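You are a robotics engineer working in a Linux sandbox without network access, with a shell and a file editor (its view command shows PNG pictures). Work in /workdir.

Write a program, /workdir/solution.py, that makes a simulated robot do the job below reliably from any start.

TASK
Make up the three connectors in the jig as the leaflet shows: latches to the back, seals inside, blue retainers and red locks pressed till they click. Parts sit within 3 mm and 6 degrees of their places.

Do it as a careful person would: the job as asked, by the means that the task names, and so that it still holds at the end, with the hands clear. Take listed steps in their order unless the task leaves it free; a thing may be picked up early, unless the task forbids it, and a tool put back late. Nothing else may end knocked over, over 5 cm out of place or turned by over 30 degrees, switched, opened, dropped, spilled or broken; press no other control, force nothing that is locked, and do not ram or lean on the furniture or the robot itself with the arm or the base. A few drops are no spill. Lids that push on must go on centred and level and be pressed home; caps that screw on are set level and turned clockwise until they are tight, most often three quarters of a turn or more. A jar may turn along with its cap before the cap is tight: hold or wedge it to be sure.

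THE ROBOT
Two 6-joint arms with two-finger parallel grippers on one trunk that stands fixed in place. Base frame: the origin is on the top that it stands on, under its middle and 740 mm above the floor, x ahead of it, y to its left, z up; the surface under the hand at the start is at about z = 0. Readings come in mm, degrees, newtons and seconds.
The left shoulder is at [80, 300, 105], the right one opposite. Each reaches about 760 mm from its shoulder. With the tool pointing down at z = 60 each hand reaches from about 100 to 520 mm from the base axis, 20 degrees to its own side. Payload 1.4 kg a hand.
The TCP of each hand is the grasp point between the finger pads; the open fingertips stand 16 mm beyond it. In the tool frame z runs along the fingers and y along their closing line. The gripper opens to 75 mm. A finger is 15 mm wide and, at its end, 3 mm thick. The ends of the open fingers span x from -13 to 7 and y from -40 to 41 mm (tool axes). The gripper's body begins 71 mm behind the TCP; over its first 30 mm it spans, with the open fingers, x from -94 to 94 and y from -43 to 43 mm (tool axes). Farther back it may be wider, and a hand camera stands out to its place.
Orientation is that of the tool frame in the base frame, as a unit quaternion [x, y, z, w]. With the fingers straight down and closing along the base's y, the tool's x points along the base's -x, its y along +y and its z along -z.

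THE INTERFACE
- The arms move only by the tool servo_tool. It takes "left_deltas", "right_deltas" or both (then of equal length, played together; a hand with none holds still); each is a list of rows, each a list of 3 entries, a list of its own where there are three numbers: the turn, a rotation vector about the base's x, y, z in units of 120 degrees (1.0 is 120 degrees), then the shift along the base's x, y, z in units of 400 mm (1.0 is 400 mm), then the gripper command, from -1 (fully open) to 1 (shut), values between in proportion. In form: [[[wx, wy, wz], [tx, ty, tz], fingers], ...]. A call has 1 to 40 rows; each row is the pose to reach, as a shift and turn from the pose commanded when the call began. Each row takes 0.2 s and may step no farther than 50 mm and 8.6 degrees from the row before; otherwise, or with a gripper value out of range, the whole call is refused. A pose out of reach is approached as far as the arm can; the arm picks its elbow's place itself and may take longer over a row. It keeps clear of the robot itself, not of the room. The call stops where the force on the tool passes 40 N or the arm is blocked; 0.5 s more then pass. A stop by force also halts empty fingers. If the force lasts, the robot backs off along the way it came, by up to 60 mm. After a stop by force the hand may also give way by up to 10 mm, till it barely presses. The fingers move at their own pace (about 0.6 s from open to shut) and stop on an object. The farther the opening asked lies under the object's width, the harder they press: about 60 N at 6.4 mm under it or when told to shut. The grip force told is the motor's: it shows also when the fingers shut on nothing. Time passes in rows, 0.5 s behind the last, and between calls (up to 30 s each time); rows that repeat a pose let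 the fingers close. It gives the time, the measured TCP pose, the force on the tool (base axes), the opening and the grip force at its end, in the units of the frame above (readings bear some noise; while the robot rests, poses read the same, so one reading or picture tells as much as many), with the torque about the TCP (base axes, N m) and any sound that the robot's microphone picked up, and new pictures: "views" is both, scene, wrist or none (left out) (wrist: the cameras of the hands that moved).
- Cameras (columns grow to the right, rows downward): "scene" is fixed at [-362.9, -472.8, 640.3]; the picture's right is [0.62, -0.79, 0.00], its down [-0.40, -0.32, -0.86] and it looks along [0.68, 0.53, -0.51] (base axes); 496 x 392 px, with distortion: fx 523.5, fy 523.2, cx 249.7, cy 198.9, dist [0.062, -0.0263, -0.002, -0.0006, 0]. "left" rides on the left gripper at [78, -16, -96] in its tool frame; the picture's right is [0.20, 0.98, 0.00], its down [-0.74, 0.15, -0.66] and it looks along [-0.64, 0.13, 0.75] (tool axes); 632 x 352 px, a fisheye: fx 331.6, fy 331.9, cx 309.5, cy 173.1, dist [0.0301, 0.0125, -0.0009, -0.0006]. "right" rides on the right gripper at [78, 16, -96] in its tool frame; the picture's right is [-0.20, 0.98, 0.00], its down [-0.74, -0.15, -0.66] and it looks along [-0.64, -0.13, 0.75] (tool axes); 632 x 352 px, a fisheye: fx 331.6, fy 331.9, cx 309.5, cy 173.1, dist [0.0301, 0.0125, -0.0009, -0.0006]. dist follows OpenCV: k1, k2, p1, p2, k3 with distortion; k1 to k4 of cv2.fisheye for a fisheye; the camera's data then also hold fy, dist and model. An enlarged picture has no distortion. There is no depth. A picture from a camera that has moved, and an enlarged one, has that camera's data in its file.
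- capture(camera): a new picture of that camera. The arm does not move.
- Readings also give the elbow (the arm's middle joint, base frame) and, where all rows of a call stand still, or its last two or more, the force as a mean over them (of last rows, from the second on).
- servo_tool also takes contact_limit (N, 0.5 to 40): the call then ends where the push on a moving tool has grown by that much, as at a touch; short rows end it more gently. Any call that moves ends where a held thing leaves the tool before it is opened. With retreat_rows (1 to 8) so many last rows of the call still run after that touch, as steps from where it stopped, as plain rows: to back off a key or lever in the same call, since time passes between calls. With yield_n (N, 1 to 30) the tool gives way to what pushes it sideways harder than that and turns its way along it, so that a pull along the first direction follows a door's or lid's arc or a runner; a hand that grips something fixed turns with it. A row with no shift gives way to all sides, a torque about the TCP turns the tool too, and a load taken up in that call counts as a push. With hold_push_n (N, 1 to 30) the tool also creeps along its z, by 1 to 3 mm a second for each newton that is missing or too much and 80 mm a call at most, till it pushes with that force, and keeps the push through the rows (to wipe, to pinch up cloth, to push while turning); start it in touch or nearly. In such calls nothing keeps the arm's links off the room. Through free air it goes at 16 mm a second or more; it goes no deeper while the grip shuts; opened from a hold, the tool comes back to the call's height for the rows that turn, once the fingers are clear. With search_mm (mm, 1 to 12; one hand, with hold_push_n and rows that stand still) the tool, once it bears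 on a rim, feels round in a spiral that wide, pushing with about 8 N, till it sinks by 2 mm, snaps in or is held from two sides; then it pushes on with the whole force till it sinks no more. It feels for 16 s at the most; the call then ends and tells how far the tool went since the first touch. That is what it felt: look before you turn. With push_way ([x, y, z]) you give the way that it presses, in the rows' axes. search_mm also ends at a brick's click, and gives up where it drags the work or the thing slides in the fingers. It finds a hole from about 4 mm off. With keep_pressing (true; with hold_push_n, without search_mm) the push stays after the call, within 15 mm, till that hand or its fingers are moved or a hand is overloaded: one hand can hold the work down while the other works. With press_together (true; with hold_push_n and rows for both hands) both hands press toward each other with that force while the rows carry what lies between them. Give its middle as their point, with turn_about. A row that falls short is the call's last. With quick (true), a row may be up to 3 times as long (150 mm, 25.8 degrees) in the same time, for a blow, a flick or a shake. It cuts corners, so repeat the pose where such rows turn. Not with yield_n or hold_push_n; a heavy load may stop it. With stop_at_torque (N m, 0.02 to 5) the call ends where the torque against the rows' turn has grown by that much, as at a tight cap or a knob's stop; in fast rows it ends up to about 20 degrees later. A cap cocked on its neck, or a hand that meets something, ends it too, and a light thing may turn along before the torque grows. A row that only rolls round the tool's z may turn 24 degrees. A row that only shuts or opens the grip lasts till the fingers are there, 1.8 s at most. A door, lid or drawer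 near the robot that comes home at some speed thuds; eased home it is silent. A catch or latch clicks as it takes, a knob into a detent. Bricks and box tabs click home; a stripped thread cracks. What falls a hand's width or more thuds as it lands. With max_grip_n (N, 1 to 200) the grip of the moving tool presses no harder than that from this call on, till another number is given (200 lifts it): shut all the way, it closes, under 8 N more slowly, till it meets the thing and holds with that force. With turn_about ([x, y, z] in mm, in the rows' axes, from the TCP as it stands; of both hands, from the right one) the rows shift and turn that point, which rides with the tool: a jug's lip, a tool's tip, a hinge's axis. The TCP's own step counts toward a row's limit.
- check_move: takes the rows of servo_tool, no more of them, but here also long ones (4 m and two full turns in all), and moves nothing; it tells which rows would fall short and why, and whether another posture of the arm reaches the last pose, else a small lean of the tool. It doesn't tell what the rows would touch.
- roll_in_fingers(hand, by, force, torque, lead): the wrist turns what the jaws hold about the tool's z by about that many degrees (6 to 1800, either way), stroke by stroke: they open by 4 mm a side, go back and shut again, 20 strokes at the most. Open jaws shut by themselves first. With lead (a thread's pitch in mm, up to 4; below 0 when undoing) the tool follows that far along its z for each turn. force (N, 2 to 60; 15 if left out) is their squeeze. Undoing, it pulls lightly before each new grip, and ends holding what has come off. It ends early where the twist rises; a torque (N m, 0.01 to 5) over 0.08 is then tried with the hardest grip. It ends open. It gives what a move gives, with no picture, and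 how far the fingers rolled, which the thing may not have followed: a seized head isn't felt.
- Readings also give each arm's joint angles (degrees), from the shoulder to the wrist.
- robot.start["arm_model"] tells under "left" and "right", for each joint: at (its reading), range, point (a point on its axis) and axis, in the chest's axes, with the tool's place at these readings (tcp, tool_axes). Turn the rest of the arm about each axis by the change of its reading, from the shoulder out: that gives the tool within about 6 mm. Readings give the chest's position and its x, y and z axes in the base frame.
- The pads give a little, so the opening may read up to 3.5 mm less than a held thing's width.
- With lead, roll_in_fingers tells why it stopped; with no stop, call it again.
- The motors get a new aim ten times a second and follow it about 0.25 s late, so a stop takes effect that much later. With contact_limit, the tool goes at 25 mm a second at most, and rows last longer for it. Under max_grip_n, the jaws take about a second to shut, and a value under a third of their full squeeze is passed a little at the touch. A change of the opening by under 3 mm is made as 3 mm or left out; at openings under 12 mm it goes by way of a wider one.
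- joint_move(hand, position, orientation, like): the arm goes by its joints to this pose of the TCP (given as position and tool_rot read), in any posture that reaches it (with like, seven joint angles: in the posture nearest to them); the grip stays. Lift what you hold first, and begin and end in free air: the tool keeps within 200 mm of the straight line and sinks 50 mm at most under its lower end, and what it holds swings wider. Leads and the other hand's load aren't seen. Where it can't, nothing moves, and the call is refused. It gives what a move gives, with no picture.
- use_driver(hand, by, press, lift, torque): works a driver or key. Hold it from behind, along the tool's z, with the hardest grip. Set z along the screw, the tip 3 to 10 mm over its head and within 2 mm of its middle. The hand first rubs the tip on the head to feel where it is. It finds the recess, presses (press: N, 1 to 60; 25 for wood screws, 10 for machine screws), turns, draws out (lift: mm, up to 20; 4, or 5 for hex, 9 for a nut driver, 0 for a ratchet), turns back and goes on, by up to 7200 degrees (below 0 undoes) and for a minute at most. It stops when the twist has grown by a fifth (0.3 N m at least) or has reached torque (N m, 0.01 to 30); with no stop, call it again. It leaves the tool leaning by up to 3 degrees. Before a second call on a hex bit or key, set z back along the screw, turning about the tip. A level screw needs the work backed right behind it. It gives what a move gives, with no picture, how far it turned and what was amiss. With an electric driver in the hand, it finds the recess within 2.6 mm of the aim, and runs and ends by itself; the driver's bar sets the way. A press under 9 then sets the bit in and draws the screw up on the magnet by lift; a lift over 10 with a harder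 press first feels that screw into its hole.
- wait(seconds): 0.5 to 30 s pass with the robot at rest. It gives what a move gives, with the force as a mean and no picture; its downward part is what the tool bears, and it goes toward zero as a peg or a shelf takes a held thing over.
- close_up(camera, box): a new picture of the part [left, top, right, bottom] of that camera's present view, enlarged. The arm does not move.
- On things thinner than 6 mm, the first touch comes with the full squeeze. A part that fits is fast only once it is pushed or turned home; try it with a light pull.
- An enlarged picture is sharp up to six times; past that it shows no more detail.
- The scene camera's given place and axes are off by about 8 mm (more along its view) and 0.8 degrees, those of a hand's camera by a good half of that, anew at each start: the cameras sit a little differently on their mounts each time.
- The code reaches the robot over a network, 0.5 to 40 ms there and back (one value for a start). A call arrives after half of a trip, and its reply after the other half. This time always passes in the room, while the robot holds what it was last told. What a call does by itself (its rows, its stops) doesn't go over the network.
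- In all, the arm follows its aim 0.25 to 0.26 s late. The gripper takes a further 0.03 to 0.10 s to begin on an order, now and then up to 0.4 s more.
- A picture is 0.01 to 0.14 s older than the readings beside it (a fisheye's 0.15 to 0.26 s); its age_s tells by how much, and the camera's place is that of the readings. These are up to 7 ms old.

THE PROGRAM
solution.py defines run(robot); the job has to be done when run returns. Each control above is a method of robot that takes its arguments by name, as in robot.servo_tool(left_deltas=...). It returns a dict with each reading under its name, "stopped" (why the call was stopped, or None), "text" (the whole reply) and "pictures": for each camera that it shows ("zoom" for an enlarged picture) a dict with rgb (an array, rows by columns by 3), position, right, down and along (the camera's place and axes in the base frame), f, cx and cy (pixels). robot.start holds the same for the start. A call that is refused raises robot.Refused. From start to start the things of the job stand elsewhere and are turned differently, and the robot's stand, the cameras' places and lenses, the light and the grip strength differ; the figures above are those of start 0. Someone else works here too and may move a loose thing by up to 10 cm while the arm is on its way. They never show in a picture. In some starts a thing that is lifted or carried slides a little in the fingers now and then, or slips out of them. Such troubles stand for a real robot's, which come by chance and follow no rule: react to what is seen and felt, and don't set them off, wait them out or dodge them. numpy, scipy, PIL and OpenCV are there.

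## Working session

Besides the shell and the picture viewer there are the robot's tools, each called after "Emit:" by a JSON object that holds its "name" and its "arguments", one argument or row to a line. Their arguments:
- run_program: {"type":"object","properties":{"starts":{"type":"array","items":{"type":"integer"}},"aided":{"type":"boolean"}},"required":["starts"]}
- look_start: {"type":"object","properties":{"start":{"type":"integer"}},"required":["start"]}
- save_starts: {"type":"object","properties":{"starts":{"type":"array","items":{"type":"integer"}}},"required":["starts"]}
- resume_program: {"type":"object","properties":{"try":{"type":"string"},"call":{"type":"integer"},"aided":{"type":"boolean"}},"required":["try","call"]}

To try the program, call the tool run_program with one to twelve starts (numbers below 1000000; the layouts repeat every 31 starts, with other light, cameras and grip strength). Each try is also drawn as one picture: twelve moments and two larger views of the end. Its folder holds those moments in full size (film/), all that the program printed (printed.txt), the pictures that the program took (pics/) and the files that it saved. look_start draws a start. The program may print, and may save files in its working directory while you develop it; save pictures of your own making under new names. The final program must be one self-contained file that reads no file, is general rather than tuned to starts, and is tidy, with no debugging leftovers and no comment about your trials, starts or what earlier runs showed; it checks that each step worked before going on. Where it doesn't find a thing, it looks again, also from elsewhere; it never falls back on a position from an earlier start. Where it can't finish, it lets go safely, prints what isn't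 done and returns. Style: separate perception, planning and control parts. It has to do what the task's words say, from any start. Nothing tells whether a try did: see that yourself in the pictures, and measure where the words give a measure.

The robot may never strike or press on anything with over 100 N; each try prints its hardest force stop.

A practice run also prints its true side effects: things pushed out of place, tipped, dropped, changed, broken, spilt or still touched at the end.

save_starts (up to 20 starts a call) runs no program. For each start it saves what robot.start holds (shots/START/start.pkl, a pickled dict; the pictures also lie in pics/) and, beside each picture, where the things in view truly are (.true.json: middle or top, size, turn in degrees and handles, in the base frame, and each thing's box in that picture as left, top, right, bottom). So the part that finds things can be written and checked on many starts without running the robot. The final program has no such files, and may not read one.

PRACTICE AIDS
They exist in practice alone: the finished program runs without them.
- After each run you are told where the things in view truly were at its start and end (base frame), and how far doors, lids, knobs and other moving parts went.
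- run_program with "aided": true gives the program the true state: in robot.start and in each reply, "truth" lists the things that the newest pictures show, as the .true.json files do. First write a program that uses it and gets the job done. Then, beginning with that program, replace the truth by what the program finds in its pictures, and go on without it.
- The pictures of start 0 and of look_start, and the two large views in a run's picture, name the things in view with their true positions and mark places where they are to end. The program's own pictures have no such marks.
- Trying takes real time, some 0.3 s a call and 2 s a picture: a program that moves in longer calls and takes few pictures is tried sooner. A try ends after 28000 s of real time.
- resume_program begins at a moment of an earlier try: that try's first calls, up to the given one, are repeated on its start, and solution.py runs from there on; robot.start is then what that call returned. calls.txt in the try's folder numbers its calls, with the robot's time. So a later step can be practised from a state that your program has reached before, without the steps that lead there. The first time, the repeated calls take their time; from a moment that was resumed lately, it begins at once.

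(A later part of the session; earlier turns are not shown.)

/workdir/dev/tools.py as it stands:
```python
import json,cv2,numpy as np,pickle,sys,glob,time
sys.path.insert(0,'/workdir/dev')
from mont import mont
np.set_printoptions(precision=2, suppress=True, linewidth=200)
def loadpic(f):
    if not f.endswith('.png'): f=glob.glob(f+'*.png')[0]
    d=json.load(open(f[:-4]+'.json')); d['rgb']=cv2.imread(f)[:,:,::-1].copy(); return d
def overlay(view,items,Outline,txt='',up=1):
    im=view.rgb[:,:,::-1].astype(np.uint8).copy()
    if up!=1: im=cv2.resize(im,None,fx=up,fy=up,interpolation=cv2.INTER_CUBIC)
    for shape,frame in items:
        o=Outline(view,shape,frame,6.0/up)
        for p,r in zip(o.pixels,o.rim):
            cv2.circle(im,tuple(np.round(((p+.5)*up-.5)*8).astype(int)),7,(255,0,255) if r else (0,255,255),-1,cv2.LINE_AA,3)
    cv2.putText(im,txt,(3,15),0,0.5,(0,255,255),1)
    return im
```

```bash
cd /workdir; cat dev/p6_arm.py dev/p7_bench.py
```

```text
# ========================================================================================= control

class Trouble(Exception):
    """A step did not go as planned."""


class Arm:
    """Moves one arm along paths of joint readings, and takes its camera's pictures."""
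    STIFFNESS = np.array([80.0, 80.0, 80.0, 10.0, 10.0, 10.0])      # N m per radian
    LAG = np.array([0.25, 0.48, 0.40, 0.42, 0.47, 0.44])            # how far friction holds a joint back
    EASE = (0.3, 0.55, 0.75, 0.88, 0.95, 1.0)

    def __init__(self, robot, name):
        self.robot, self.name = robot, name
        self.model = ArmModel(robot.start, name)
        self.chain = self.model.chain
        self.lens = View(robot.start["pictures"][name])
        self.clicks = 0
        self.read(robot.start)
        self.aim, self.lead, self.synced = self.joints, np.zeros(6), False
        self.grip, self.gains, self.calibrated = -1.0, 1.0, False

    def read(self, reply):
        self.reply, self.opening = reply, reply[self.name + "_width"]
        self.clicks += any(word in str(reply.get("heard", "")) for word in ("snap", "click"))
        angles = np.array(reply[self.name + "_joint angles"])[Chain.JOINTS]
        finer = self.chain.solve(read_tool(reply, self.name), angles)
        self.joints = angles if finer is None else finer

    @property
    def hand(self):
        return self.model.hand(self.joints)

    def sync(self):
        """Make the commanded pose a known one. The hand has to be in free air."""
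        tool = self.chain.forward(self.joints)
        quaternion = Rotation.from_matrix(tool[:3, :3]).as_quat()
        try:
            reply = self.robot.joint_move(hand=self.name, position=tool[:3, 3].tolist(), orientation=quaternion.tolist(),
                                          like=np.insert(self.joints, 2, 0.0).tolist())
        except self.robot.Refused:
            return
        self.aim, self.synced = self.joints, True
        self.read(reply)

    def rows(self, aims, grip):
        """The aims as the robot's rows. Each turn is taken the way round that follows from the one before."""
        origin, last, rows = self.chain.forward(self.aim), np.zeros(3), []
        for aim in aims:
            shift, spin = difference(self.chain.forward(aim), origin)
            last = min((spin, spin - 360 * unit(spin), spin + 360 * unit(spin)), key=lambda other: length(other - last))
            rows.append([(last / 120).tolist(), (shift / 400).tolist(), grip])
        return {self.name + "_deltas": rows}

    def allows(self, route, grip):
        """Whether the robot would go through the postures without meeting itself or a joint's end."""
        aims = [aim for a, b in zip([self.aim] + route, route) for aim in joint_line(a, b, 6.0)[1:]]
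        picks = np.unique(np.linspace(0, len(aims) - 1, 40).round().astype(int))
        try:
            return "fall short" not in self.robot.check_move(**self.rows([aims[i] for i in picks], grip))["text"]
        except self.robot.Refused:
            return False

    def permits(self, postures, opening):
        """Whether the robot would go through the postures, coming from above."""
        above = [np.r_[folded(joints[0])[:5], joints[5]] for joints in (self.aim, postures[0])]
        return self.allows(above + postures, 1 - min(opening, 75) / 37.5)

    def play(self, aims, hold=1, **options):
        """Command the joints through the aims, one row to each unless they lie far apart."""
        aims = [row for a, b in zip([self.aim] + aims, aims) for row in self.rows_between(a, b, 1.1)] + [aims[-1]] * hold
        for first in range(0, len(aims), 22):
            batch = aims[first:first + 22]
            self.read(self.robot.servo_tool(**self.rows(batch, self.grip), **options))
            self.aim = batch[-1]
            if self.reply["stopped"] or "out of reach" in self.reply["text"]:
                self.aim, self.synced = self.joints, False
                raise Trouble(f"the {self.name} arm was stopped: {self.reply['stopped'] or 'out of reach'}")

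    def follow(self, path, pace=1.0, **options):
        """Move through postures, with each joint's aim ahead of it by its lag."""
        aims, last = [self.aim], self.joints
        for joints in path:
            self.lead = np.where(np.abs(joints - last) > 0.12, self.LAG * np.sign(joints - last), self.lead)
            aims += self.rows_between(aims[-1], joints + self.lead, pace)
            last = joints
        self.play(aims[1:], **options)

    def rows_between(self, start, goal, pace):
        tools = [self.chain.forward(joints) for joints in np.linspace(start, goal, 5)]
        size = max(max(length(shift) / 36, length(spin) / 7) for shift, spin in map(difference, tools[1:], tools))
        return list(np.linspace(start, goal, 2 + int(4 * size / pace))[1:])

    def reach(self, hand, seed=None):
        joints = self.model.solve(hand, self.joints if seed is None else seed, margin=0.5)
        if joints is None:
            raise Trouble(f"a pose is out of the {self.name} arm's reach")
        return joints

    def slide(self, hand, step=8.0, **options):
        """Move the fingers along a straight line."""
        start = self.hand
        shift, spin = difference(hand, start)
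        path = [self.joints]
        for share in np.linspace(0, 1, 2 + int(max(length(shift), 2 * length(spin)) / step))[1:]:
            path.append(self.reach(nudged(start, share * shift, share * spin), path[-1]))
        self.follow(path[1:], **options)

    def settle(self, hand, point, tolerance=0.6, way=-Z, tries=4):
        """Ease the hand down to a pose, till a point of it lies within the tolerance, sideways.

        Friction leaves a joint at a known lag only after a fair move, so each joint takes a run-up.
        """
        goal = self.reach(hand)
        travel = goal - self.reach(nudged(hand, -12 * way), goal)
        signs = np.where(np.abs(travel) > 0.3, np.sign(travel), (1, 1, 1, 1, 1, 1))
        if abs(travel[4]) <= 0.3:
            swing = self.chain.jacobian(goal)[1][:3]
            signs[4] = -signs[0] * np.sign(swing[:, 0] @ swing[:, 4])
        travel = signs * np.maximum(np.abs(travel), 1.8)
        self.lead = self.LAG * signs
        for _ in range(tries):
            run_up = self.rows_between(self.aim, goal - travel, 0.6) + [goal - travel]
            self.play(run_up + [goal + self.lead - (1 - share) * travel for share in self.EASE])
            miss = apply(hand, point) - apply(self.hand, point)
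            if length(np.cross(miss, way)) < tolerance and abs(miss @ way) < 1.2:
                break
            self.lead = self.lead + 0.6 * (goal - self.joints)

    def descend(self, hand):
        """Go on down from a settled pose, in one smooth move."""
        start, goal = self.aim, self.reach(hand) + self.lead
        count = max(4, int(length(hand[:3, 3] - self.hand[:3, 3]) / 3.5))
        shares = 1 - np.linspace(1, 0, count + 1)[1:] ** 1.5
        self.play([start + share * (goal - start) for share in shares])

    def push(self, hand, point, force):
        """Aim at a pose, and so far beyond it that a point of the hand presses with a force (a vector, in N)."""
        joints = self.reach(hand)
        jacobian = self.chain.jacobian(joints)[1]
        lever = hand[:3, :3] @ point
        torques = (np.degrees(jacobian[:3].T @ force) + jacobian[3:].T @ np.cross(lever, force)) / 1000
        self.play(self.rows_between(self.aim, joints + self.lead + np.degrees(torques / self.STIFFNESS), 0.15))

    def over(self, hand, point):
        """How far a point of the hand is above where it would be at a pose."""
        return float(apply(self.hand, point)[2] - apply(hand, point)[2])

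    def set_fingers(self, opening, squeeze=200):
        self.grip = float(np.clip(1 - opening / 37.5, -1, 1))
        self.play([self.aim], hold=6 if squeeze < 200 else 3, max_grip_n=squeeze)

    def view_of(self, picture):
        view = View(picture, gains=self.gains)
        finer = self.chain.solve(view.frame @ inverse(self.model.given_mount), self.joints)
        view.joints = self.joints = self.joints if finer is None else finer
        view.frame = self.model.camera(self.joints)
        view.blockers = [(fingers_shape(self.opening), self.hand, 0.8)]
        return view

    def look(self):
        return self.view_of(self.robot.capture(camera=self.name)["pictures"][self.name])

    def zoom(self, point, radius):
        """An enlarged picture of what lies within a radius of a point."""
        lens = self.lens
        lens.frame = self.model.camera(self.joints)
        half = float(np.clip(radius * lens.scale(point), 30, lens.size.min() / 2 - 1))
        middle = np.clip(lens.project(point)[0], half, lens.size - half - 0.5)
        reply = self.robot.close_up(camera=self.name, box=np.r_[middle - half, middle + half].tolist())
        return self.view_of(reply["pictures"]["zoom"])


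class Bench:
    """The two arms at the work place: safe travel, calibration and the search for the parts."""

    def __init__(self, robot):
        self.arms = {name: Arm(robot, name) for name in ("left", "right")}
        self.scene = Scene([arm.model.base for arm in self.arms.values()])
        self.rng = np.random.default_rng(0)

    @property
    def clicks(self):
        return sum(arm.clicks for arm in self.arms.values())

    def other(self, arm):
        return next(other for other in self.arms.values() if other is not arm)

    def obstacles(self, arm, skip=None):
        other = self.other(arm)
        return self.scene.obstacles(other.model.balls(other.joints, 75)[-9:], skip)

    def clearance(self, arm, skip=None, load=(), floor=0.0):
        """A function of the joints: the gap to the obstacles, and to a level that the hand is to stay over."""
        obstacles = self.obstacles(arm, skip)

        def gap(joints):
            balls = arm.model.balls(joints, arm.opening, load)
            return min(obstacles.clearance(balls), (balls[:, 2] - balls[:, 3]).min() - floor)
        return gap

    def access(self, arm, skip=None):
        return Access(arm.model, self.obstacles(arm, skip), arm.permits)

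    def travel(self, arm, joints, skip=None, load=(), floor=32.0):
        if not arm.synced:
            arm.sync()
        for route in routes(arm.joints, joints, self.clearance(arm, skip, load, floor), self.rng):
            if arm.allows(route, arm.grip):
                return arm.follow(route, pace=0.7 if len(load) else 1.0)
        raise Trouble(f"no free way for the {arm.name} arm")

    def visit(self, arm, joints, floor=32.0):
        """Go to a posture to look from, if that can be done."""
        try:
            if self.clearance(arm)(joints) > 15 and arm.permits([joints], arm.opening):
                self.travel(arm, joints, floor=floor)
                return True
        except Trouble:
            pass
        return False

    def park(self, arm):
        if np.abs(arm.joints - folded(-35)).max() > 4:
            self.travel(arm, folded(-35))

    def see(self, view, skip=None):
        """Let a view know the things that may hide others in it."""
        view.blockers += [(shape, frame, 0.4) for shape, frame in self.scene.things(skip) if shape is not LEAFLET]
        return view

    def prepare(self):
        """Fold the arms, learn where the fingers are in their cameras, then find the jig and the leaflet."""
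        for arm in self.arms.values():
            arm.sync()
            arm.follow([folded(arm.joints[0])])
            self.find_fingers(arm)
        for arm in self.arms.values():
            views = self.swing(arm, range(100, -81, -30), folded)
            jig = max(map(find_jig, views), key=lambda fit: fit.score * min(fit.support, 90))
            if jig.score > 0.75:
                self.scene.jig = pose((*jig.frame[:2, 3], PLATE_TOP), turn(Z, heading(jig.frame[:3, 0])))
                self.scene.leaflet = find_leaflet(views, self.scene.jig).frame
                self.scene.fixed.append((find_walls(views, self.scene.jig, self.scene.bases), self.scene.jig))
                self.calibrate(arm)
                for view in views:
                    view.frame = arm.model.camera(view.joints)
                    view.blockers = [(view.blockers[0][0], arm.model.hand(view.joints), 0.8)]
                self.scene.leaflet = find_leaflet(views, self.scene.jig).frame
                self.scene.fixed[-1] = find_walls(views, self.scene.jig, self.scene.bases), self.scene.jig
                self.scene.spots = bare_spots(views, self.scene.jig)
                return
            arm.follow([folded(-35)])
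        raise Trouble("the jig was not found")

    def find_fingers(self, arm):
        for swing in (-35, -15, -55, 10):
            arm.follow([folded(swing)])
            view = arm.zoom(apply(arm.hand, FINGERTIP), 56)
            view.frame, view.blockers = arm.model.given_mount, []
            fingers = find_fingers(view, arm.opening)
            if fingers.score > 0.85:
                arm.model.mount = arm.model.camera_on_hand = inverse(fingers.frame) @ view.frame
                arm.gains = colour_gains(view, fingers)
                return
        raise Trouble(f"the {arm.name} camera does not show the fingers")

    def swing(self, arm, swings, posture):
        views = []
        for swing in swings:
            arm.follow([posture(swing)])
            views.append(arm.look())
        return views

    def calibrate(self, arm):
        """Look at the jig from postures that differ widely, and fit the arm's model to what is seen."""
        scene, first = self.scene, not self.other(arm).calibrated
        self.park(self.other(arm))
        farthest = max(300, length(scene.jig[:2, 3] - arm.model.base[:2]) - 150)
        postures = viewpoints(arm.model, scene.jig[:3, 3], (200, farthest), self.clearance(arm, floor=55), self.rng, 40, 28)
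        visited, sightings = [folded(0) + 300], []
        while postures and len(sightings) < 9 and len(visited) < 18:
            postures.sort(key=lambda joints: min(length((joints - old) * (1, 1, 1, 1, 1, 0.5)) for old in visited))
            visited.append(postures.pop())
            if not self.visit(arm, visited[-1], floor=55):
                continue
            fit = find_jig(arm.look()) if len(sightings) < 3 else Fit(JIG, scene.jig, 1.0)
            if fit.score > 0.5:
                view = arm.zoom(apply(fit.frame, JIG.middle), 135)
                view.blockers += [(shape_of(part), fit.frame @ inverse(scene.jig) @ scene.parts[part], 2.0) for part in scene.seated]
                fit = track(view, JIG, fit.frame, 10, (10, 3), depths=(-6, 0, 6))
                if fit.score > 0.85:
                    sightings.append((view.joints, inverse(view.frame) @ fit.frame))
                    scene.jig, misfits = calibrate(arm.model, sightings, scene.jig, not first)
        if len(sightings) < 4 or np.median(misfits) > 3:
            raise Trouble(f"the {arm.name} arm could not be calibrated")
        arm.calibrated = True

    def inspect(self, arm, kinds, farthest, thorough, rejected):
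        """Look for patches of the parts' colours in the camera's view, and enlarge those that are new."""
        scene, wide = self.scene, arm.look()
        for kind in kinds:
            colour, sizes = SHAPES[kind][0].colour, [size for size in range(3) if (kind, size) not in scene.seated]
            alike = {colour} | ({"slate"} if colour == "white" or colour == "blue" and not thorough else set())
            wide.blockers[1:] = [(shape, frame, 0) for shape, frame in scene.things() if shape.colour in alike or shape is LEAFLET]
            hidden = wide.covered(3)
            hidden[int(0.84 * wide.size[1]):] = True
            for place in blobs(wide, colour, 20 if kind == "housing" else 7, (60, 4000), hidden):
                if (length(place - wide.eye) > farthest or not wide.holds(wide.project(place)[0], 8)
                        or sum(length(place - old) < 20 for old in rejected) >= 2
                        or length(place - scene.jig[:3, 3]) > 520 or all((kind, size) in scene.parts for size in sizes)):
                    continue
                view, raised = self.see(arm.zoom(place, 48)), scene.landing(wide.eye, place)
                for leaning, spot in product((False, True)[:1 + thorough], (place, raised)[:1 + (raised[2] > place[2] + 3)]):
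                    fit = identify(view, kind, spot, sizes, spot[2] - place[2], leaning)
                    if convincing(fit):
                        scene.enter((kind, SHAPES[kind].index(fit.shape)), fit.frame)
                        break
                else:
                    rejected.append(place)

    def survey(self, wanted, rounds=None):
        """Search with one arm and then the other, from more and more postures, till the parts are found."""
        def missing():
            return sorted({part[0] for part in wanted if part not in self.scene.parts})

        first, second = sorted(self.arms.values(), key=lambda arm: length(arm.model.base - self.scene.jig[:3, 3]))
        for arm, posture, farthest, thorough in ((first, "sideways", 400, False), (first, "ahead", 480, False),
                                                 (first, "backways", 480, True), (first, "far", 620, True),
                                                 (first, "sideways", 480, True),
                                                 (second, "sideways", 480, False), (second, "ahead", 620, True))[:rounds]:
            rejected = []
            for swing in sorted(range(-90 if arm is first else 10, 111, 25), reverse=arm.joints[0] > 10):
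                if not missing():
                    return
                self.enlist(arm)
                if self.visit(arm, np.r_[swing, LOOKOUTS[posture]]):
                    self.inspect(arm, missing(), farthest, thorough, rejected)

    def enlist(self, arm):
        """Get an arm ready for work, with the other one out of its way."""
        self.park(self.other(arm))
        if not arm.calibrated:
            self.calibrate(arm)
```

```bash
cd /workdir; cat dev/p8_job.py; cat dev/d_log.py; cat dev/st.py dev/rs.sh dev/show.sh dev/mk.sh dev/ed.py
```

```text
class Job:
    """The steps that bring each part from the table to its seat."""
    SQUEEZE = {"housing": 35, "seal": 14, "retainer": 45, "lock": 14}
    DEPTH = {"housing": NEST_RIM - 0.5, "seal": HOUSING_RIM - HOUSING_FLOOR, "retainer": PLUG, "lock": TONGUE}

    def __init__(self, bench):
        self.bench, self.scene = bench, bench.scene
        self.arm, self.load = None, None        # the arm at work; the part in its hand, with its pose there
        self.offered = {}                       # the parts let go in their seats, with the count of clicks before

    def locate(self, arm, part, radius):
        """Find a loose part again, close to where it was last seen."""
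        scene, frame = self.scene, self.scene.parts[part]
        view = self.bench.see(arm.zoom(apply(frame, shape_of(part).middle), 28 + radius), part)
        kin = [(part[0], size) for size in range(3) if (part[0], size) not in scene.seated] if part[0] == "lock" else [part]
        for slack in (((8, 8, 2.5), (1.5, 1.5, 8)), ((8, 8, 6), 8))[not lies_flat(shape_of(part), frame):]:
            fit = best(track(view, shape_of(other), frame, radius, slack, (-3, 0, 3), (-6, 0, 6)) for other in kin)[0]
            if convincing(fit):
                break
        if not convincing(fit, 0.1):
            del scene.parts[part]
            raise Trouble(f"the {name_of(part)} is no longer where it was")
        if fit.shape is not shape_of(part):
            scene.enter((part[0], SHAPES[part[0]].index(fit.shape)), fit.frame)
            raise Trouble(f"another one was taken for the {name_of(part)}")
        scene.parts[part] = fit.frame
        return fit.frame

    def in_hand(self, arm, part, guess, view=None, swings=(0,)):
        """The pose of a held part in the hand's frame. Swings are angles by which it may have turned there."""
        shape = shape_of(part)
        view = view or arm.zoom(apply(arm.hand @ guess, shape.middle), 34)
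        frame, blockers = view.frame, view.blockers
        view.frame, view.blockers = arm.model.camera_on_hand, [(fingers_shape(arm.opening), np.eye(4), 0.8)]
        pivot = apply(guess, LOCK_HEAD) if part[0] == "lock" else PINCH
        fit = best(track(view, shape, nudged(guess, spin=angle * Y, about=pivot), 6, ((2, 0.7, 2), (1.5, 6, 1.5)))
                   for angle in swings)[0]
        if not convincing(fit):
            fit = best([fit] + [track(view, shape, nudged(guess, spin=angle * Y, about=pivot), 10, ((6, 2, 6), (4, 12, 4)), (-4, 0, 4))
                                for angle in range(-60, 61, 12)])[0]
        view.frame, view.blockers = frame, blockers
        if not convincing(fit, 0.2):
            raise Trouble(f"the {name_of(part)} is not seen in the fingers")
        self.load = part, fit.frame
        return fit.frame

    def pick(self, arm, part, grasp):
        """Take a part from the table and lift it. Returns its pose in the hand."""
        scene, shape = self.scene, shape_of(part)
        hover = arm.model.solve(nudged(scene.parts[part] @ grasp.frame, LIFT * Z), margin=1)
        if hover is None:
            raise Trouble(f"the {name_of(part)} is out of reach")
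        arm.set_fingers(grasp.opening)
        self.bench.travel(arm, hover)
        frame, allowance = self.locate(arm, part, 14), np.zeros(3)
        for leniency in (1.0, 1.2, 1.5):
            goal = nudged(frame @ grasp.frame, allowance)
            rise = apply(frame, shape.points)[:, 2].max() - apply(goal, FINGERTIP * Z)[2] + 6
            arm.settle(nudged(goal, rise * Z), PINCH, 1.2)
            arm.descend(goal)
            frame = self.locate(arm, part, 6)
            miss, closing = apply(arm.hand, PINCH) - apply(frame @ grasp.frame, PINCH), goal[:3, 1]
            room = min(3.0, 0.25 * (grasp.opening - grasp.width))
            limits = (1.5, room, 3.5) if part[0] == "lock" else (2.5, room, 1.6)
            if (np.abs(np.array([np.cross(closing, Z), closing, Z]) @ miss) < leniency * np.array(limits)).all():
                break
            allowance += 0.5 * (apply(goal, PINCH) - allowance - apply(arm.hand, PINCH))
            arm.slide(nudged(arm.hand, (rise + 8) * Z), 30, pace=0.3)
        else:
            raise Trouble(f"the fingers would not settle round the {name_of(part)}")
        held = nudged(inverse(grasp.frame), -(miss @ goal[:3, :3]) * (1, 0, 1))
        arm.set_fingers(0, self.SQUEEZE[part[0]])
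        if not -5 < arm.opening - grasp.width < 2.5:
            arm.set_fingers(grasp.opening)
            raise Trouble(f"the fingers did not close on the {name_of(part)}")
        self.load = part, held
        arm.slide(nudged(arm.hand, LIFT * Z), pace=0.3)
        return self.in_hand(arm, part, held)

    def carry(self, arm, part, held, places, height):
        """Carry a part to a height over the place that the arm reaches best. Returns the index of that place."""
        access = self.bench.access(arm, part)
        costs = [access.discomfort(nudged(place @ inverse(held), 10 * Z), arm.opening, height - 10) + 0.5 * index
                 for index, place in enumerate(places)]
        if not np.isfinite(min(costs)):
            raise Trouble(f"the {name_of(part)} can't be brought there as it is held")
        index = int(np.argmin(costs))
        joints = arm.model.solve(nudged(places[index] @ inverse(held), height * Z), margin=1)
        self.bench.travel(arm, joints, part, apply(held, shape_of(part).points), floor=20)
        return index

    def let_go(self, arm):
        self.load = None
        arm.set_fingers(arm.opening + 12)
        arm.slide(nudged(arm.hand, 38 * Z), pace=0.3)

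    def set_down(self, arm, part, held, place):
        self.carry(arm, part, held, [place], LIFT)
        held = self.in_hand(arm, part, held)
        arm.slide(nudged(clear_of_table(place, inverse(held)) @ inverse(held), -1.0 * Z), pace=0.2)
        self.scene.parts[part] = resting(shape_of(part), levelled(place[:3, :3]), apply(arm.hand @ held, shape_of(part).middle))
        self.let_go(arm)

    def turn_lock(self, arm, part, held):
        """Swing a lock between the fingers, against the edge of the jig's plate, till it points along them."""
        for _ in range(4):
            angle = lock_angle(held)
            if angle < 10:
                return held
            plan = plan_swing(self.scene, part, held, self.bench.access(arm, part), arm.opening)
            if plan is None:
                break
            edge, tilt = plan
            outset = swing_pose(edge, held, tilt, 4)
            self.carry(arm, part, held, [outset @ held], 24)
            arm.settle(nudged(outset, 10 * Z), held[:3, 3], 1.5)
            arm.descend(outset)
            arm.set_fingers(0, 4)
            arm.slide(swing_pose(edge, held, tilt), pace=0.15)
            force, back = 2.2, edge[:3, 1]
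            while angle > 4 and force < 9:
                stride = min(5, angle - 2)
                aim = angle - stride
                arm.push(swing_pose(edge, swung(held, aim), min(tilt, aim)), held[:3, 3], -force * back)
                hand = inverse(edge) @ arm.hand
                angle = min(range(-20, int(angle) + 1), key=lambda guess: abs((hand @ swung(held, guess))[1, 3] - 1.75))
                self.note("swing", force, angle, (hand @ swung(held, angle))[:3, 3])
                force = max(0.5, force + 0.11 * (angle - aim))
            arm.slide(nudged(arm.hand, 6 * back), pace=0.2)
            arm.set_fingers(0, 25)
            arm.slide(nudged(arm.hand, 22 * Z), pace=0.3)
            held = self.in_hand(arm, part, swung(held, max(angle, 0)), swings=(0, -10, 10, 20))
        raise Trouble(f"the {name_of(part)} would not swing in the fingers")

    def sight_seat(self, arm, part, held):
        """Measure a held part and its seat in one picture. Returns both."""
        shape, frame = self.scene.receiver(part)
        middle = (apply(arm.hand @ held, shape_of(part).middle) + self.scene.seat(part)[:3, 3]) / 2
        view = arm.zoom(middle, 45)
        held = self.in_hand(arm, part, held, view)
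        view.blockers += [(shape_of(part), arm.hand @ held, 0.6)]
        return held, self.find_receiver(view, part) @ seat_in_receiver(part)

    def find_receiver(self, view, part):
        shape, frame = self.scene.receiver(part)
        view.blockers += [(other, place, 0.4) for other, place in self.scene.things(part) if other not in (shape, LEAFLET)]
        fit = track(view, shape, frame, 5, (1.5, 0.4 if shape is JIG else 1.0))
        if fit.score < 0.6:
            raise Trouble(f"the seat of the {name_of(part)} is not seen")
        return fit.frame

    def insert(self, arm, part, held):
        """Line a held part up over its seat, put it in as far as the fingers allow, and let go."""
        kind, depth, clicks = part[0], self.DEPTH[part[0]], self.bench.clicks
        twin = twins(part)[self.carry(arm, part, held, [nudged(self.scene.seat(part), depth * Z) @ twin for twin in twins(part)], 24)]
        held, seat = self.sight_seat(arm, part, held)
        for offset in ((0, 0), (1.3, 0), (-1.3, 0), (0, 1.3), (0, -1.3)):
            for _ in range(3):
                arm.settle(nudged(seat @ twin @ inverse(held), (depth + 7) * Z), held[:3, 3], 0.6)
                held, seat = self.sight_seat(arm, part, held)
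                shift, spin = difference(seat @ twin, arm.hand @ held)
                if length(shift[:2]) < 0.9 and length(spin) < 2.0:
                    break
            goal, point = seat @ twin @ inverse(held), held[:3, 3]
            lowest = apply(goal, TIP_CORNERS)[:, 2].min()
            spare = max(0, seat[2, 3] + depth + (9.5 if kind == "lock" else 0.3) - lowest)
            goal = nudged(goal, spare * Z + goal[:3, :2] @ offset)
            arm.descend(goal)
            if arm.over(goal, point) > 0.8:
                arm.push(goal, point, -4 * Z)
            if arm.over(goal, point) < depth - spare - 1.8:
                break
            arm.slide(nudged(arm.hand, 16 * Z), pace=0.2)
            held, seat = self.sight_seat(arm, part, held)
        else:
            raise Trouble(f"the {name_of(part)} does not go into its seat")
        if kind == "retainer":
            self.press(arm, goal, point, 26)
        elif kind == "housing" and arm.over(goal, point) > 1.5:
            self.press(arm, goal, point, 14)
        arm.push(nudged(goal, max(0, arm.over(goal, point)) * Z), point, 1.5 * Z)
        self.scene.parts[part], self.offered[part] = nudged(self.scene.seat(part), spare * Z), clicks
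        self.let_go(arm)

    def press(self, arm, hand, point, most):
        """Press down harder and harder, till a click is heard."""
        clicks = arm.clicks
        for force in range(6, most + 1, 4):
            arm.push(hand, point, -force * Z)
            self.note("press", force, apply(arm.hand, point) - apply(hand, point))
            if arm.clicks > clicks:
                break
        arm.push(hand, point, -2 * Z)

    def gap_to_seat(self, arm, part):
        """How far a part stands over its seat, measured against what takes it; None if it isn't there."""
        shape, seat = shape_of(part), self.scene.seat(part)
        view = arm.zoom(apply(seat, shape.middle), 40)
        view.blockers += [(shape, seat, 0.6), (shape, self.scene.parts[part], 0.6)]
        receiver = self.find_receiver(view, part)
        view.blockers = view.blockers[:1] + view.blockers[3:] + [(self.scene.receiver(part)[0], receiver, -0.2)]
        seat = receiver @ seat_in_receiver(part)
        fit = best(refine([view], shape, nudged(seat, gap * Z), (6, 3, 3), ((0.3, 0.3, 5), 1.0))
                   for gap in np.arange(0, self.DEPTH[part[0]] + 1))[0]
        self.note("gap", fit.score, fit.support)
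        return (fit.frame[:3, 3] - seat[:3, 3])[2] if fit.score > 0.65 else None

    def press_with_tips(self, arm, part):
        """Push a part home with the ends of the shut fingers."""
        seat = self.scene.seat(part)
        top = apply(seat, shape_of(part).high * Z)
        tip = np.array([-1.0 if part[0] == "seal" else 1.3, 0, 16])
        access = self.bench.access(arm, part)
        rots = [turn(Z, heading(seat[:3, 0]) + yaw) @ DOWN for yaw in ((0, 180) if part[0] == "seal" else (0, 90, 180, 270))]
        goal = min((pose(top - rot @ tip, rot) for rot in rots),
                   key=lambda hand: access.discomfort(nudged(hand, 12 * Z), 0) + 0.05 * length(difference(hand, arm.hand)[1]))
        arm.set_fingers(0, 20)
        self.bench.travel(arm, arm.reach(nudged(goal, 34 * Z), arm.model.solve(goal)))
        arm.settle(nudged(goal, 18 * Z), tip)
        arm.descend(goal)
        self.press(arm, goal, tip, 14 if part[0] == "seal" else 34)
        arm.slide(nudged(goal, 36 * Z), pace=0.3)
        arm.set_fingers(50)

    def note(self, *words):
        pass

    def fetch(self, part, shunned):
        """Take a part, and put it either into its seat or down where it can be taken better."""
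        scene, bench = self.scene, self.bench
        bench.survey([part])
        if part not in scene.parts:
            raise Trouble(f"the {name_of(part)} was not found")
        accesses = {name: bench.access(arm, part) for name, arm in bench.arms.items()}
        ready = {name: access for name, access in accesses.items() if bench.arms[name].calibrated}
        plan = plan_fetch(scene, part, ready, shunned) or plan_fetch(scene, part, accesses, shunned)
        if plan is None:
            del scene.parts[part]
            raise Trouble(f"there is no way to fetch the {name_of(part)}")
        name, index, grasp, place = plan
        self.note("plan", name, index, place)
        arm = self.arm = bench.arms[name]
        try:
            bench.enlist(arm)
            held = self.pick(arm, part, grasp)
        except Trouble:
            shunned[name, index] += part in scene.parts
            raise
        shunned.clear()
        if place is not None:
            self.set_down(arm, part, held, place)
        else:
            self.insert(arm, part, self.turn_lock(arm, part, held) if part[0] == "lock" else held)

    def make_fast(self, arm, part):
        """See that a part which was let go in its seat is in it, and press it till it is home."""
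        for attempt in range(4):
            gap = self.gap_to_seat(arm, part)
            if gap is None or gap > self.DEPTH[part[0]] - 1:
                del self.offered[part], self.scene.parts[part]
                raise Trouble(f"the {name_of(part)} is not in its seat")
            if self.bench.clicks > self.offered[part] if part[0] in ("retainer", "lock") else gap < 1.3:
                self.scene.parts[part] = self.scene.seat(part)
                self.scene.seated.add(part)
                return
            self.press_with_tips(arm, part)
        raise Trouble(f"the {name_of(part)} does not go home")

    def recover(self):
        """After a mishap: get the hand up into free air, and put down what it still holds."""
        arm = self.arm
        if arm is None:
            return
        if apply(arm.hand, PINCH)[2] < 90:
            arm.slide(nudged(arm.hand, 30 * Z), pace=0.3)
        if self.load is not None:
            part, held = self.load
            self.scene.parts.pop(part, None)
            if arm.opening > 6:
                plan = plan_parking(self.scene, part, held, arm.hand, self.bench.access(arm, part), arm.opening)
                self.set_down(arm, part, held, *plan)
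            self.load = None
        arm.set_fingers(50)

    def install(self, part):
        """Bring a part to its seat and make it fast, beginning anew after any mishap."""
        shunned = Counter()
        for _ in range(8):
            try:
                if part not in self.offered:
                    self.fetch(part, shunned)
                if part in self.offered:
                    return self.make_fast(self.arm, part)
            except Trouble as trouble:
                self.note("TROUBLE", trouble)
                self.recover()
        raise Trouble(f"the {name_of(part)} could not be fitted")


STEPS = ([("housing", size) for size in (2, 1, 0)] + [(kind, 2) for kind in ("seal", "retainer", "lock")]
         + list(product(("seal", "retainer", "lock"), (1, 0))))


def run(robot):
    bench = Bench(robot)
    job = Job(bench)
    bench.prepare()
    bench.survey(STEPS, 2)
    for part in STEPS:
        job.install(part)
    for arm in bench.arms.values():
        bench.park(arm)


# ---- dev harness
import time, pickle, traceback, os, functools
np.set_printoptions(precision=2, suppress=True, linewidth=220)
_LOG=open('log.txt','w'); _S=dict(n=0,t=0,depth=0,ov=0,truth={},pics=0)
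os.makedirs('ov',exist_ok=True)
def log(*a):
    print('%4d %6.1f'%(_S['n'],_S['t']),' '*_S['depth'],*a,file=_LOG); _LOG.flush()
def _fmt(x):
    if isinstance(x,np.ndarray) and x.shape==(4,4):
        r=x[:3,:3]; return '<%s yaw%.1f z%s>'%(x[:3,3].round(1),heading(r[:,0]),r[:,2])
    if isinstance(x,Fit): return 'Fit(%.2f/%.0f %s)'%(x.score,x.support,_fmt(x.frame))
    if isinstance(x,(tuple,list)): return '('+', '.join(_fmt(y) for y in x[:6])+')'
    if isinstance(x,(float,np.floating)): return '%.2f'%x
    if isinstance(x,(str,int,np.ndarray,np.integer,bool)) or x is None: return str(x)
    if isinstance(x,Arm): return x.name
    return type(x).__name__
class Proxy:
    def __init__(s,r): s.r=r; s.start=r.start; s.Refused=r.Refused
    def __getattr__(s,name):
        f=getattr(s.r,name)
        def g(**k):
            try: r=f(**k)
            except s.r.Refused as e:
                _S['n']+=1; log('REFUSED',name,e); raise
            _S['n']+=1; _S['t']=r.get('time_s',_S['t']); _S['last']=r
            if r.get('pictures'): _S['pics']+=1
            for t in r.get('truth',[]) or []: _S['truth'][t['name']]=t
            extra=[l for l in r['text'].split('\n') if l and 'allow a turn' not in l and not l.startswith(('left_','right_','time_s','chest','Picture','picture','hardest press','stops so'))]
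            if name in('servo_tool','joint_move') and (extra or r['stopped']): log('  !',name,r['stopped'],extra,[k for k in r if not k.startswith(('left_','right_','time_s','chest')) and 'allow a turn' not in k and k not in('text','stopped','pictures','truth')])
            return r
        return g
def _wrap(cls,name,after=None):
    f=getattr(cls,name)
    @functools.wraps(f)
    def g(self,*a,**k):
        if cls is Arm:
            r=f(self,*a,**k); after(self,name,*a); return r
        if name in('in_hand','sight_seat','find_receiver','locate'):
            r=f(self,*a,**k)
            if name in('in_hand','locate'): log('<',name,_fmt(r),_truth(a[1]),'hand z',a[0].hand[:3,2])
            return r
        log('>',name,*[_fmt(x) for x in a if not isinstance(x,(View,Grasp))]); _S['depth']+=1
        try: r=f(self,*a,**k)
        finally: _S['depth']-=1
        if r is not None and name not in('swing',): log('<',name,_fmt(r))
        if after: after(self,*a)
        return r
    setattr(cls,name,g)
_TN={'housing':'connector housing','seal':'wire seal','retainer':'retainer','lock':'latch lock'}
def _truth(part):
    t=_S['truth'].get(SIZES[part[1]]+' '+_TN[part[0]]); return None if t is None else (t['centre'],t.get('yaw'),t.get('tilt'))
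def _tr(self,arm,part,*a): log('   truth',_truth(part),_truth(('housing',part[1])) if part[0]!='housing' else '')
def _name(shape):
    return next((k+str(i) for k,v in SHAPES.items() for i,s in enumerate(v) if s is shape),'jig')
def _ov(view,fit,tag):
    im=view.rgb[:,:,::-1].astype(np.uint8).copy(); o=Outline(view,fit.shape,fit.frame,9.0)
    for p,r in zip(o.pixels,o.rim): cv2.circle(im,tuple(np.round(p*8).astype(int)),9,(255,0,255) if r else (0,255,255),-1,cv2.LINE_AA,3)
    _S['ov']+=1; cv2.putText(im,'%d c%d %s %s %.2f'%(_S['ov'],_S['n'],tag,_name(fit.shape),fit.score),(3,22),0,0.7,(0,255,255),2)
    cv2.imwrite('ov/%03d.jpg'%_S['ov'],im,[cv2.IMWRITE_JPEG_QUALITY,80]); log('  ov%d'%_S['ov'],tag,_name(fit.shape),_fmt(fit))
def _wrapf(name):
    f=globals()[name]
    def g(view,*a,**k):
        r=f(view,*a,**k); _ov(view,r,name); return r
    globals()[name]=g
for _n in ('track','identify'): _wrapf(_n)
for _n in [n for n in vars(Job) if callable(getattr(Job,n)) and n not in('__init__','note')]: _wrap(Job,_n,_tr if _n in('gap_to_seat','pick','locate') else None)
for _n in ('prepare','calibrate','survey','find_fingers'): _wrap(Bench,_n)
def _armstate(self,name,hand=None,*a):
    r=self.reply; n=self.name
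    log('  =',name,*( [x.round(2) for x in difference(self.hand,hand)] if isinstance(hand,np.ndarray) else []),'F',r.get(n+'_mean force',r[n+'_ft_force']),'w',self.opening,r[n+'_finger_force'])
for _n in ('settle','push','slide','descend','set_fingers'): _wrap(Arm,_n,_armstate)
Job.note=lambda self,*a: log('#',*[_fmt(x) if not isinstance(x,Exception) else str(x) for x in a])
def _snapshot(job):
    b=job.bench; st=dict(n=_S['n'],scene={k:v for k,v in vars(b.scene).items()},arms={n:{k:v for k,v in vars(a).items() if k not in('robot','reply','lens','model','chain')} for n,a in b.arms.items()},
        models={n:{k:v for k,v in vars(a.model).items() if k!='chain'} for n,a in b.arms.items()},start=_S['start'])
    pickle.dump(st,open('state_%d.pkl'%_S['n'],'wb')); log('STATE',_S['n'])
_install=Job.install
def _inst(self,part):
    _snapshot(self); return _install(self,part)
Job.install=_inst
_run=run
if 'RESUME' in globals():
    def _run(robot):
        st=pickle.load(open(RESUME[0],'rb')); now=robot.start; robot.start=_S['start']=st['start']; _S['n']=st['n']
        bench=Bench(robot); vars(bench.scene).update(st['scene'])
        for n,a in bench.arms.items():
            vars(a).update(st['arms'][n]); vars(a.model).update(st['models'][n])
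        job=Job(bench)
        for part in [p for p in STEPS if p not in bench.scene.seated][:RESUME[1]]: job.install(part)
def run(robot):
    t=time.time(); c=time.process_time(); _S['start']=robot.start
    try: _run(Proxy(robot))
    except Exception: log(traceback.format_exc()); print(traceback.format_exc().strip().split('\n')[-1][:150])
    import resource; log('END real %.0f cpu %.0f pics %d rss %d'%(time.time()-t,time.process_time()-c,_S['pics'],resource.getrusage(0).ru_maxrss/1024))
from lib import *
class FakeRobot:
    class Refused(Exception): pass
    def __init__(s,start): s.start=start
def load(f):
    st=pickle.load(open(f,'rb')); bench=Bench(FakeRobot(st['start'])); vars(bench.scene).update(st['scene'])
    for n,a in bench.arms.items():
        vars(a).update(st['arms'][n]); vars(a.model).update(st['models'][n]); a.permits=lambda *x:True
    return bench
#!/bin/bash
# rs.sh run_folder call count
echo "RESUME=('/workdir/runs/$1/state_$2.pkl',$3)" > /workdir/dev/d_res.py; /workdir/dev/mk.sh d_res d_log
#!/bin/bash
# show.sh run start from to [width]
awk -v a=$3 -v b=$4 '$1+0>=a && $1+0<=b' /workdir/runs/$1_start$2/log.txt | grep -v "= push\|^ \+File" | sed 's/  */ /g' | cut -c1-${5:-170}
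#!/bin/bash
cd /workdir; (for f in $(cat dev/order.txt) "$@"; do cat dev/$f.py; done) > solution.py; python -c "import ast;ast.parse(open('solution.py').read())"; wc -l solution.py
def sub(p,old,new,cnt=1):
    p='/workdir/dev/'+p+'.py'; s=open(p).read(); assert old in s,(p,old); open(p,'w').write(s.replace(old,new) if cnt==0 else s.replace(old,new,cnt))
def between(p,a,b,new):
    p='/workdir/dev/'+p+'.py'; s=open(p).read(); i=s.index(a); j=s.index(b,i) if b else len(s); open(p,'w').write(s[:i]+new+s[j:])
def append(p,new):
    open('/workdir/dev/'+p+'.py','a').write(new)
```

```bash
cd /workdir; ls shots; cat dev/t8.py dev/lib.py; ls runs | tail -20; ls runs/021_start2 | head -40
```

```text
0
1
10
11
12
13
14
15
16
17
18
19
2
3
4
5
6
7
8
9
from st import *
def truth(s):
    T={}
    for f in glob.glob('/workdir/shots/%d/pics/*.true.json'%s):
        d=json.load(open(f)); d=d if isinstance(d,list) else d.get('things',d)
        for t in d: T[t['name']]=t
    return T
if __name__=='__main__':
  for s in (2,6,7):
    b=load(sorted(glob.glob('/workdir/runs/019_start%d/state_*.pkl'%s))[0]); a=b.arms['left']; views=[]
    for f in sorted(glob.glob('/workdir/runs/019_start%d/pics/*_left.png'%s))[1:8]:
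        v=View(loadpic(f),gains=a.gains); j=a.chain.solve(v.frame@inverse(a.model.given_mount),folded(0))
        v.frame=a.model.camera(j); v.blockers=[(fingers_shape(75),a.model.hand(j),0.8)]; views.append(v)
    print(s,[w.round().tolist() for w in find_walls(views,b.scene.jig,b.scene.bases)],len(b.scene.spots))
  # tumble coverage
  b=load(sorted(glob.glob('/workdir/runs/019_start0/state_*.pkl'))[3]); a=b.arms['left']; rng=np.random.default_rng(1)
  b.scene.fixed=Scene(b.scene.bases).fixed
  for kind in SHAPES:
    part=(kind,1); b.scene.seated.discard(part); keep=b.scene.parts[part]
    for ax,an in ((X,0),(X,90),(X,-90),(X,180),(Y,90)):
        out=[];t=time.time()
        for i in range(4):
            sp=free_spots(b.scene,b.access(a,part)); sp=[x for x in sp if length(x-a.model.base)<400]
            b.scene.parts[part]=resting(shape_of(part),turn(Z,rng.uniform(0,360))@turn(ax,an),sp[rng.integers(len(sp))])
            p=plan_fetch(b.scene,part,{'left':b.access(a,part)},Counter())
            out.append(None if p is None else 'direct' if p[3] is None else '%s/%.0f'%(upward(p[3]).astype(int),np.degrees(np.arccos(p[3][2,:3]@upward(p[3])-1e-9))))
        print(kind,ax,an,out,'%.0fs'%(time.time()-t))
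    b.scene.parts[part]=keep
from tools import *
import os
PARTS=[l.strip() for l in open('/workdir/dev/order.txt') if l.strip()]
for f in PARTS: exec(compile(open('/workdir/dev/%s.py'%f).read(),f,'exec'))
015_start1
016_start1
017_start1
018_start1
019_start0
019_start1
019_start2
019_start3
019_start4
019_start6
019_start7
019_start9
020_start0
020_start9
021_start0
021_start2
021_start3
021_start6
021_start7
021_start9
calls.txt
film
film.png
log.txt
ov
pics
printed.txt
solution.py
state_1014.pkl
state_149.pkl
state_184.pkl
state_210.pkl
state_235.pkl
state_261.pkl
state_300.pkl
state_537.pkl
state_558.pkl
state_590.pkl
state_666.pkl
state_915.pkl
```

```bash
cd /workdir; dev/show.sh 021 9 535 583 200
```

```text
 535 728.7 = settle [-0.16 0.18 0.96] [-0.42 -0.32 -0.22] F [0.0, -0.1, 1.7] w 15.7 23.9
 536 728.7 ov153 track lock1 Fit(0.98/34 <[-4.3 0.1 36. ] yaw90.1 z[-0.09 -0.01 -1. ]>)
 536 728.7 < in_hand <[-4.3 0.1 36. ] yaw90.1 z[-0.09 -0.01 -1. ]> ([294.0, 207.0, 69.0], 90.0, 2) hand z [ 0.09 -0.01 -1. ]
 536 728.7 ov154 track housing1 Fit(0.95/49 <[288.1 199.9 12.3] yaw-90.5 z[-0. -0. 1.]>)
 537 731.4 = settle [-0.14 -0.52 -0.45] [ 0.1 -0.07 0.04] F [0.0, 0.9, 2.0] w 15.7 24.5
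 538 731.4 ov155 track lock1 Fit(0.98/35 <[-4.3 0.1 36.1] yaw90.0 z[-0.09 -0.02 -1. ]>)
 538 731.4 < in_hand <[-4.3 0.1 36.1] yaw90.0 z[-0.09 -0.02 -1. ]> ([293.0, 205.0, 68.0], 90.0, 2) hand z [ 0.09 -0.01 -1. ]
 538 731.4 ov156 track housing1 Fit(0.97/47 <[288.1 199.8 12.5] yaw-90.4 z[-0. -0. 1.]>)
 539 733.2 = descend [-0.44 -0.01 0.24] [ 0.32 -0.06 0.06] F [1.5, 0.0, 3.9] w 15.7 23.8
 540 734.1 > let_go left
 541 735.7 = set_fingers F [0.46, 0.57, 0.77] w 27.5 0.1
 542 737.6 = slide [-2.29 0.53 -1.84] [ 0.25 0.45 -0.21] F [-0.5, 0.5, -3.1] w 27.5 0.0
 542 737.6 > make_fast left (lock, 1)
 542 737.6 > gap_to_seat left (lock, 1)
 543 737.6 ov157 track housing1 Fit(1.00/36 <[288.1 200. 12.5] yaw-90.5 z[-0. -0. 1.]>)
 543 737.6 # gap 0.96 43.08
 543 737.6 < gap_to_seat 0.76
 543 737.6 truth ([292.0, 205.0, 51.0], 90.0, 0) ([282.0, 205.0, 31.0], -90.0, 0)
 543 737.6 > press_with_tips left (lock, 1)
 544 741.2 = set_fingers F [1.15, 0.33, -1.64] w 0.0 40.6
 547 745.0 = settle [ 0.29 0.2 -0.2 ] [-0.22 0.04 -0.17] F [1.1, 0.6, 1.9] w 0.0 40.5
 548 746.8 = descend [0.41 0.1 2.02] [-0.22 -0.08 -0.29] F [1.3, -0.3, 5.1] w 0.0 41.2
 548 746.8 > press left <[307.2 199.3 79.2] yaw179.6 z[ 0. 0. -1.]> [ 1.3 0. 16. ] 34
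 549 747.9 # press 6 [ 0.81 -0.21 1.57]
 550 749.0 # press 10 [ 1.59 -0.32 1.22]
 551 750.2 ! servo_tool None ['heard: snap'] ['heard']
 551 750.2 # press 14 [ 2.25 -0.63 0.07]
 553 753.7 = slide [-1.68 0.51 -1.87] [ 0.35 0.38 -0.04] F [-1.6, 0.2, -3.2] w 0.0 40.8
 554 755.4 = set_fingers F [-0.59, 0.96, -2.49] w 49.9 0.1
 554 755.4 > gap_to_seat left (lock, 1)
 555 755.4 ov158 track housing1 Fit(0.98/77 <[287.6 200.2 12.7] yaw-90.2 z[ 0.01 -0. 1. ]>)
 555 755.4 # gap 0.96 42.00
 555 755.4 < gap_to_seat -0.49
 555 755.4 truth ([293.0, 205.0, 50.0], 90.0, 0) ([282.0, 205.0, 31.0], -90.0, 0)
 555 755.4 STATE 555
 555 755.4 > install (lock, 0)
 555 755.4 > fetch (lock, 0) Counter
 555 755.4 > survey ((lock, 0))
 555 755.4 # plan left 144 <[370.1 462.8 4.2] yaw-1.8 z[-0.03 -1. -0. ]>
 555 755.4 > pick left (lock, 0)
 556 757.7 = set_fingers F [-0.89, 0.48, -1.93] w 41.8 0.0
 559 759.6 ov159 track lock0 Fit(1.00/11 <[332.7 285.3 3.9] yaw-1.3 z[-0.02 -1. -0.01]>)
 559 759.6 ov160 track lock0 Fit(1.00/11 <[332.2 285.3 4.6] yaw-1.0 z[-0.02 -1. -0.02]>)
 559 759.6 # TROUBLE the small lock is no longer where it was
 559 759.6 > recover
 560 761.7 = slide [-2.02 0.95 -1.76] [ 0.19 0.27 -0.28] F [-0.1, 0.3, -2.0] w 41.8 0.0
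 561 763.0 = set_fingers F [-0.99, -0.89, -2.27] w 49.9 0.1
 561 763.0 > fetch (lock, 0) Counter
 561 763.0 > survey ((lock, 0))
 578 773.4 ov161 identify lock0 Fit(1.00/27 <[332.2 283.5 4.1] yaw-1.8 z[-0.03 -1. -0.01]>)
 578 773.4 # plan left 142 <[370.1 462.8 4.2] yaw-1.8 z[-0.03 -1. -0. ]>
 578 773.4 > pick left (lock, 0)
 579 775.7 = set_fingers F [-0.06, 0.56, 0.31] w 41.8 0.1
 582 778.5 ov162 track lock0 Fit(0.95/15 <[332.9 283.3 4.7] yaw-1.6 z[-0.03 -1. -0.01]>)
 582 778.5 ov163 track lock0 Fit(0.95/15 <[331.7 283.2 6.7] yaw-0.8 z[-0.01 -1. -0.03]>)
 582 778.5 # TROUBLE the small lock is no longer where it was
 582 778.5 > recover
 583 780.6 = slide [-2.4 0.54 -1.36] [-0.09 0.33 0. ] F [-0.7, 0.5, -3.1] w 41.8 0.1
```

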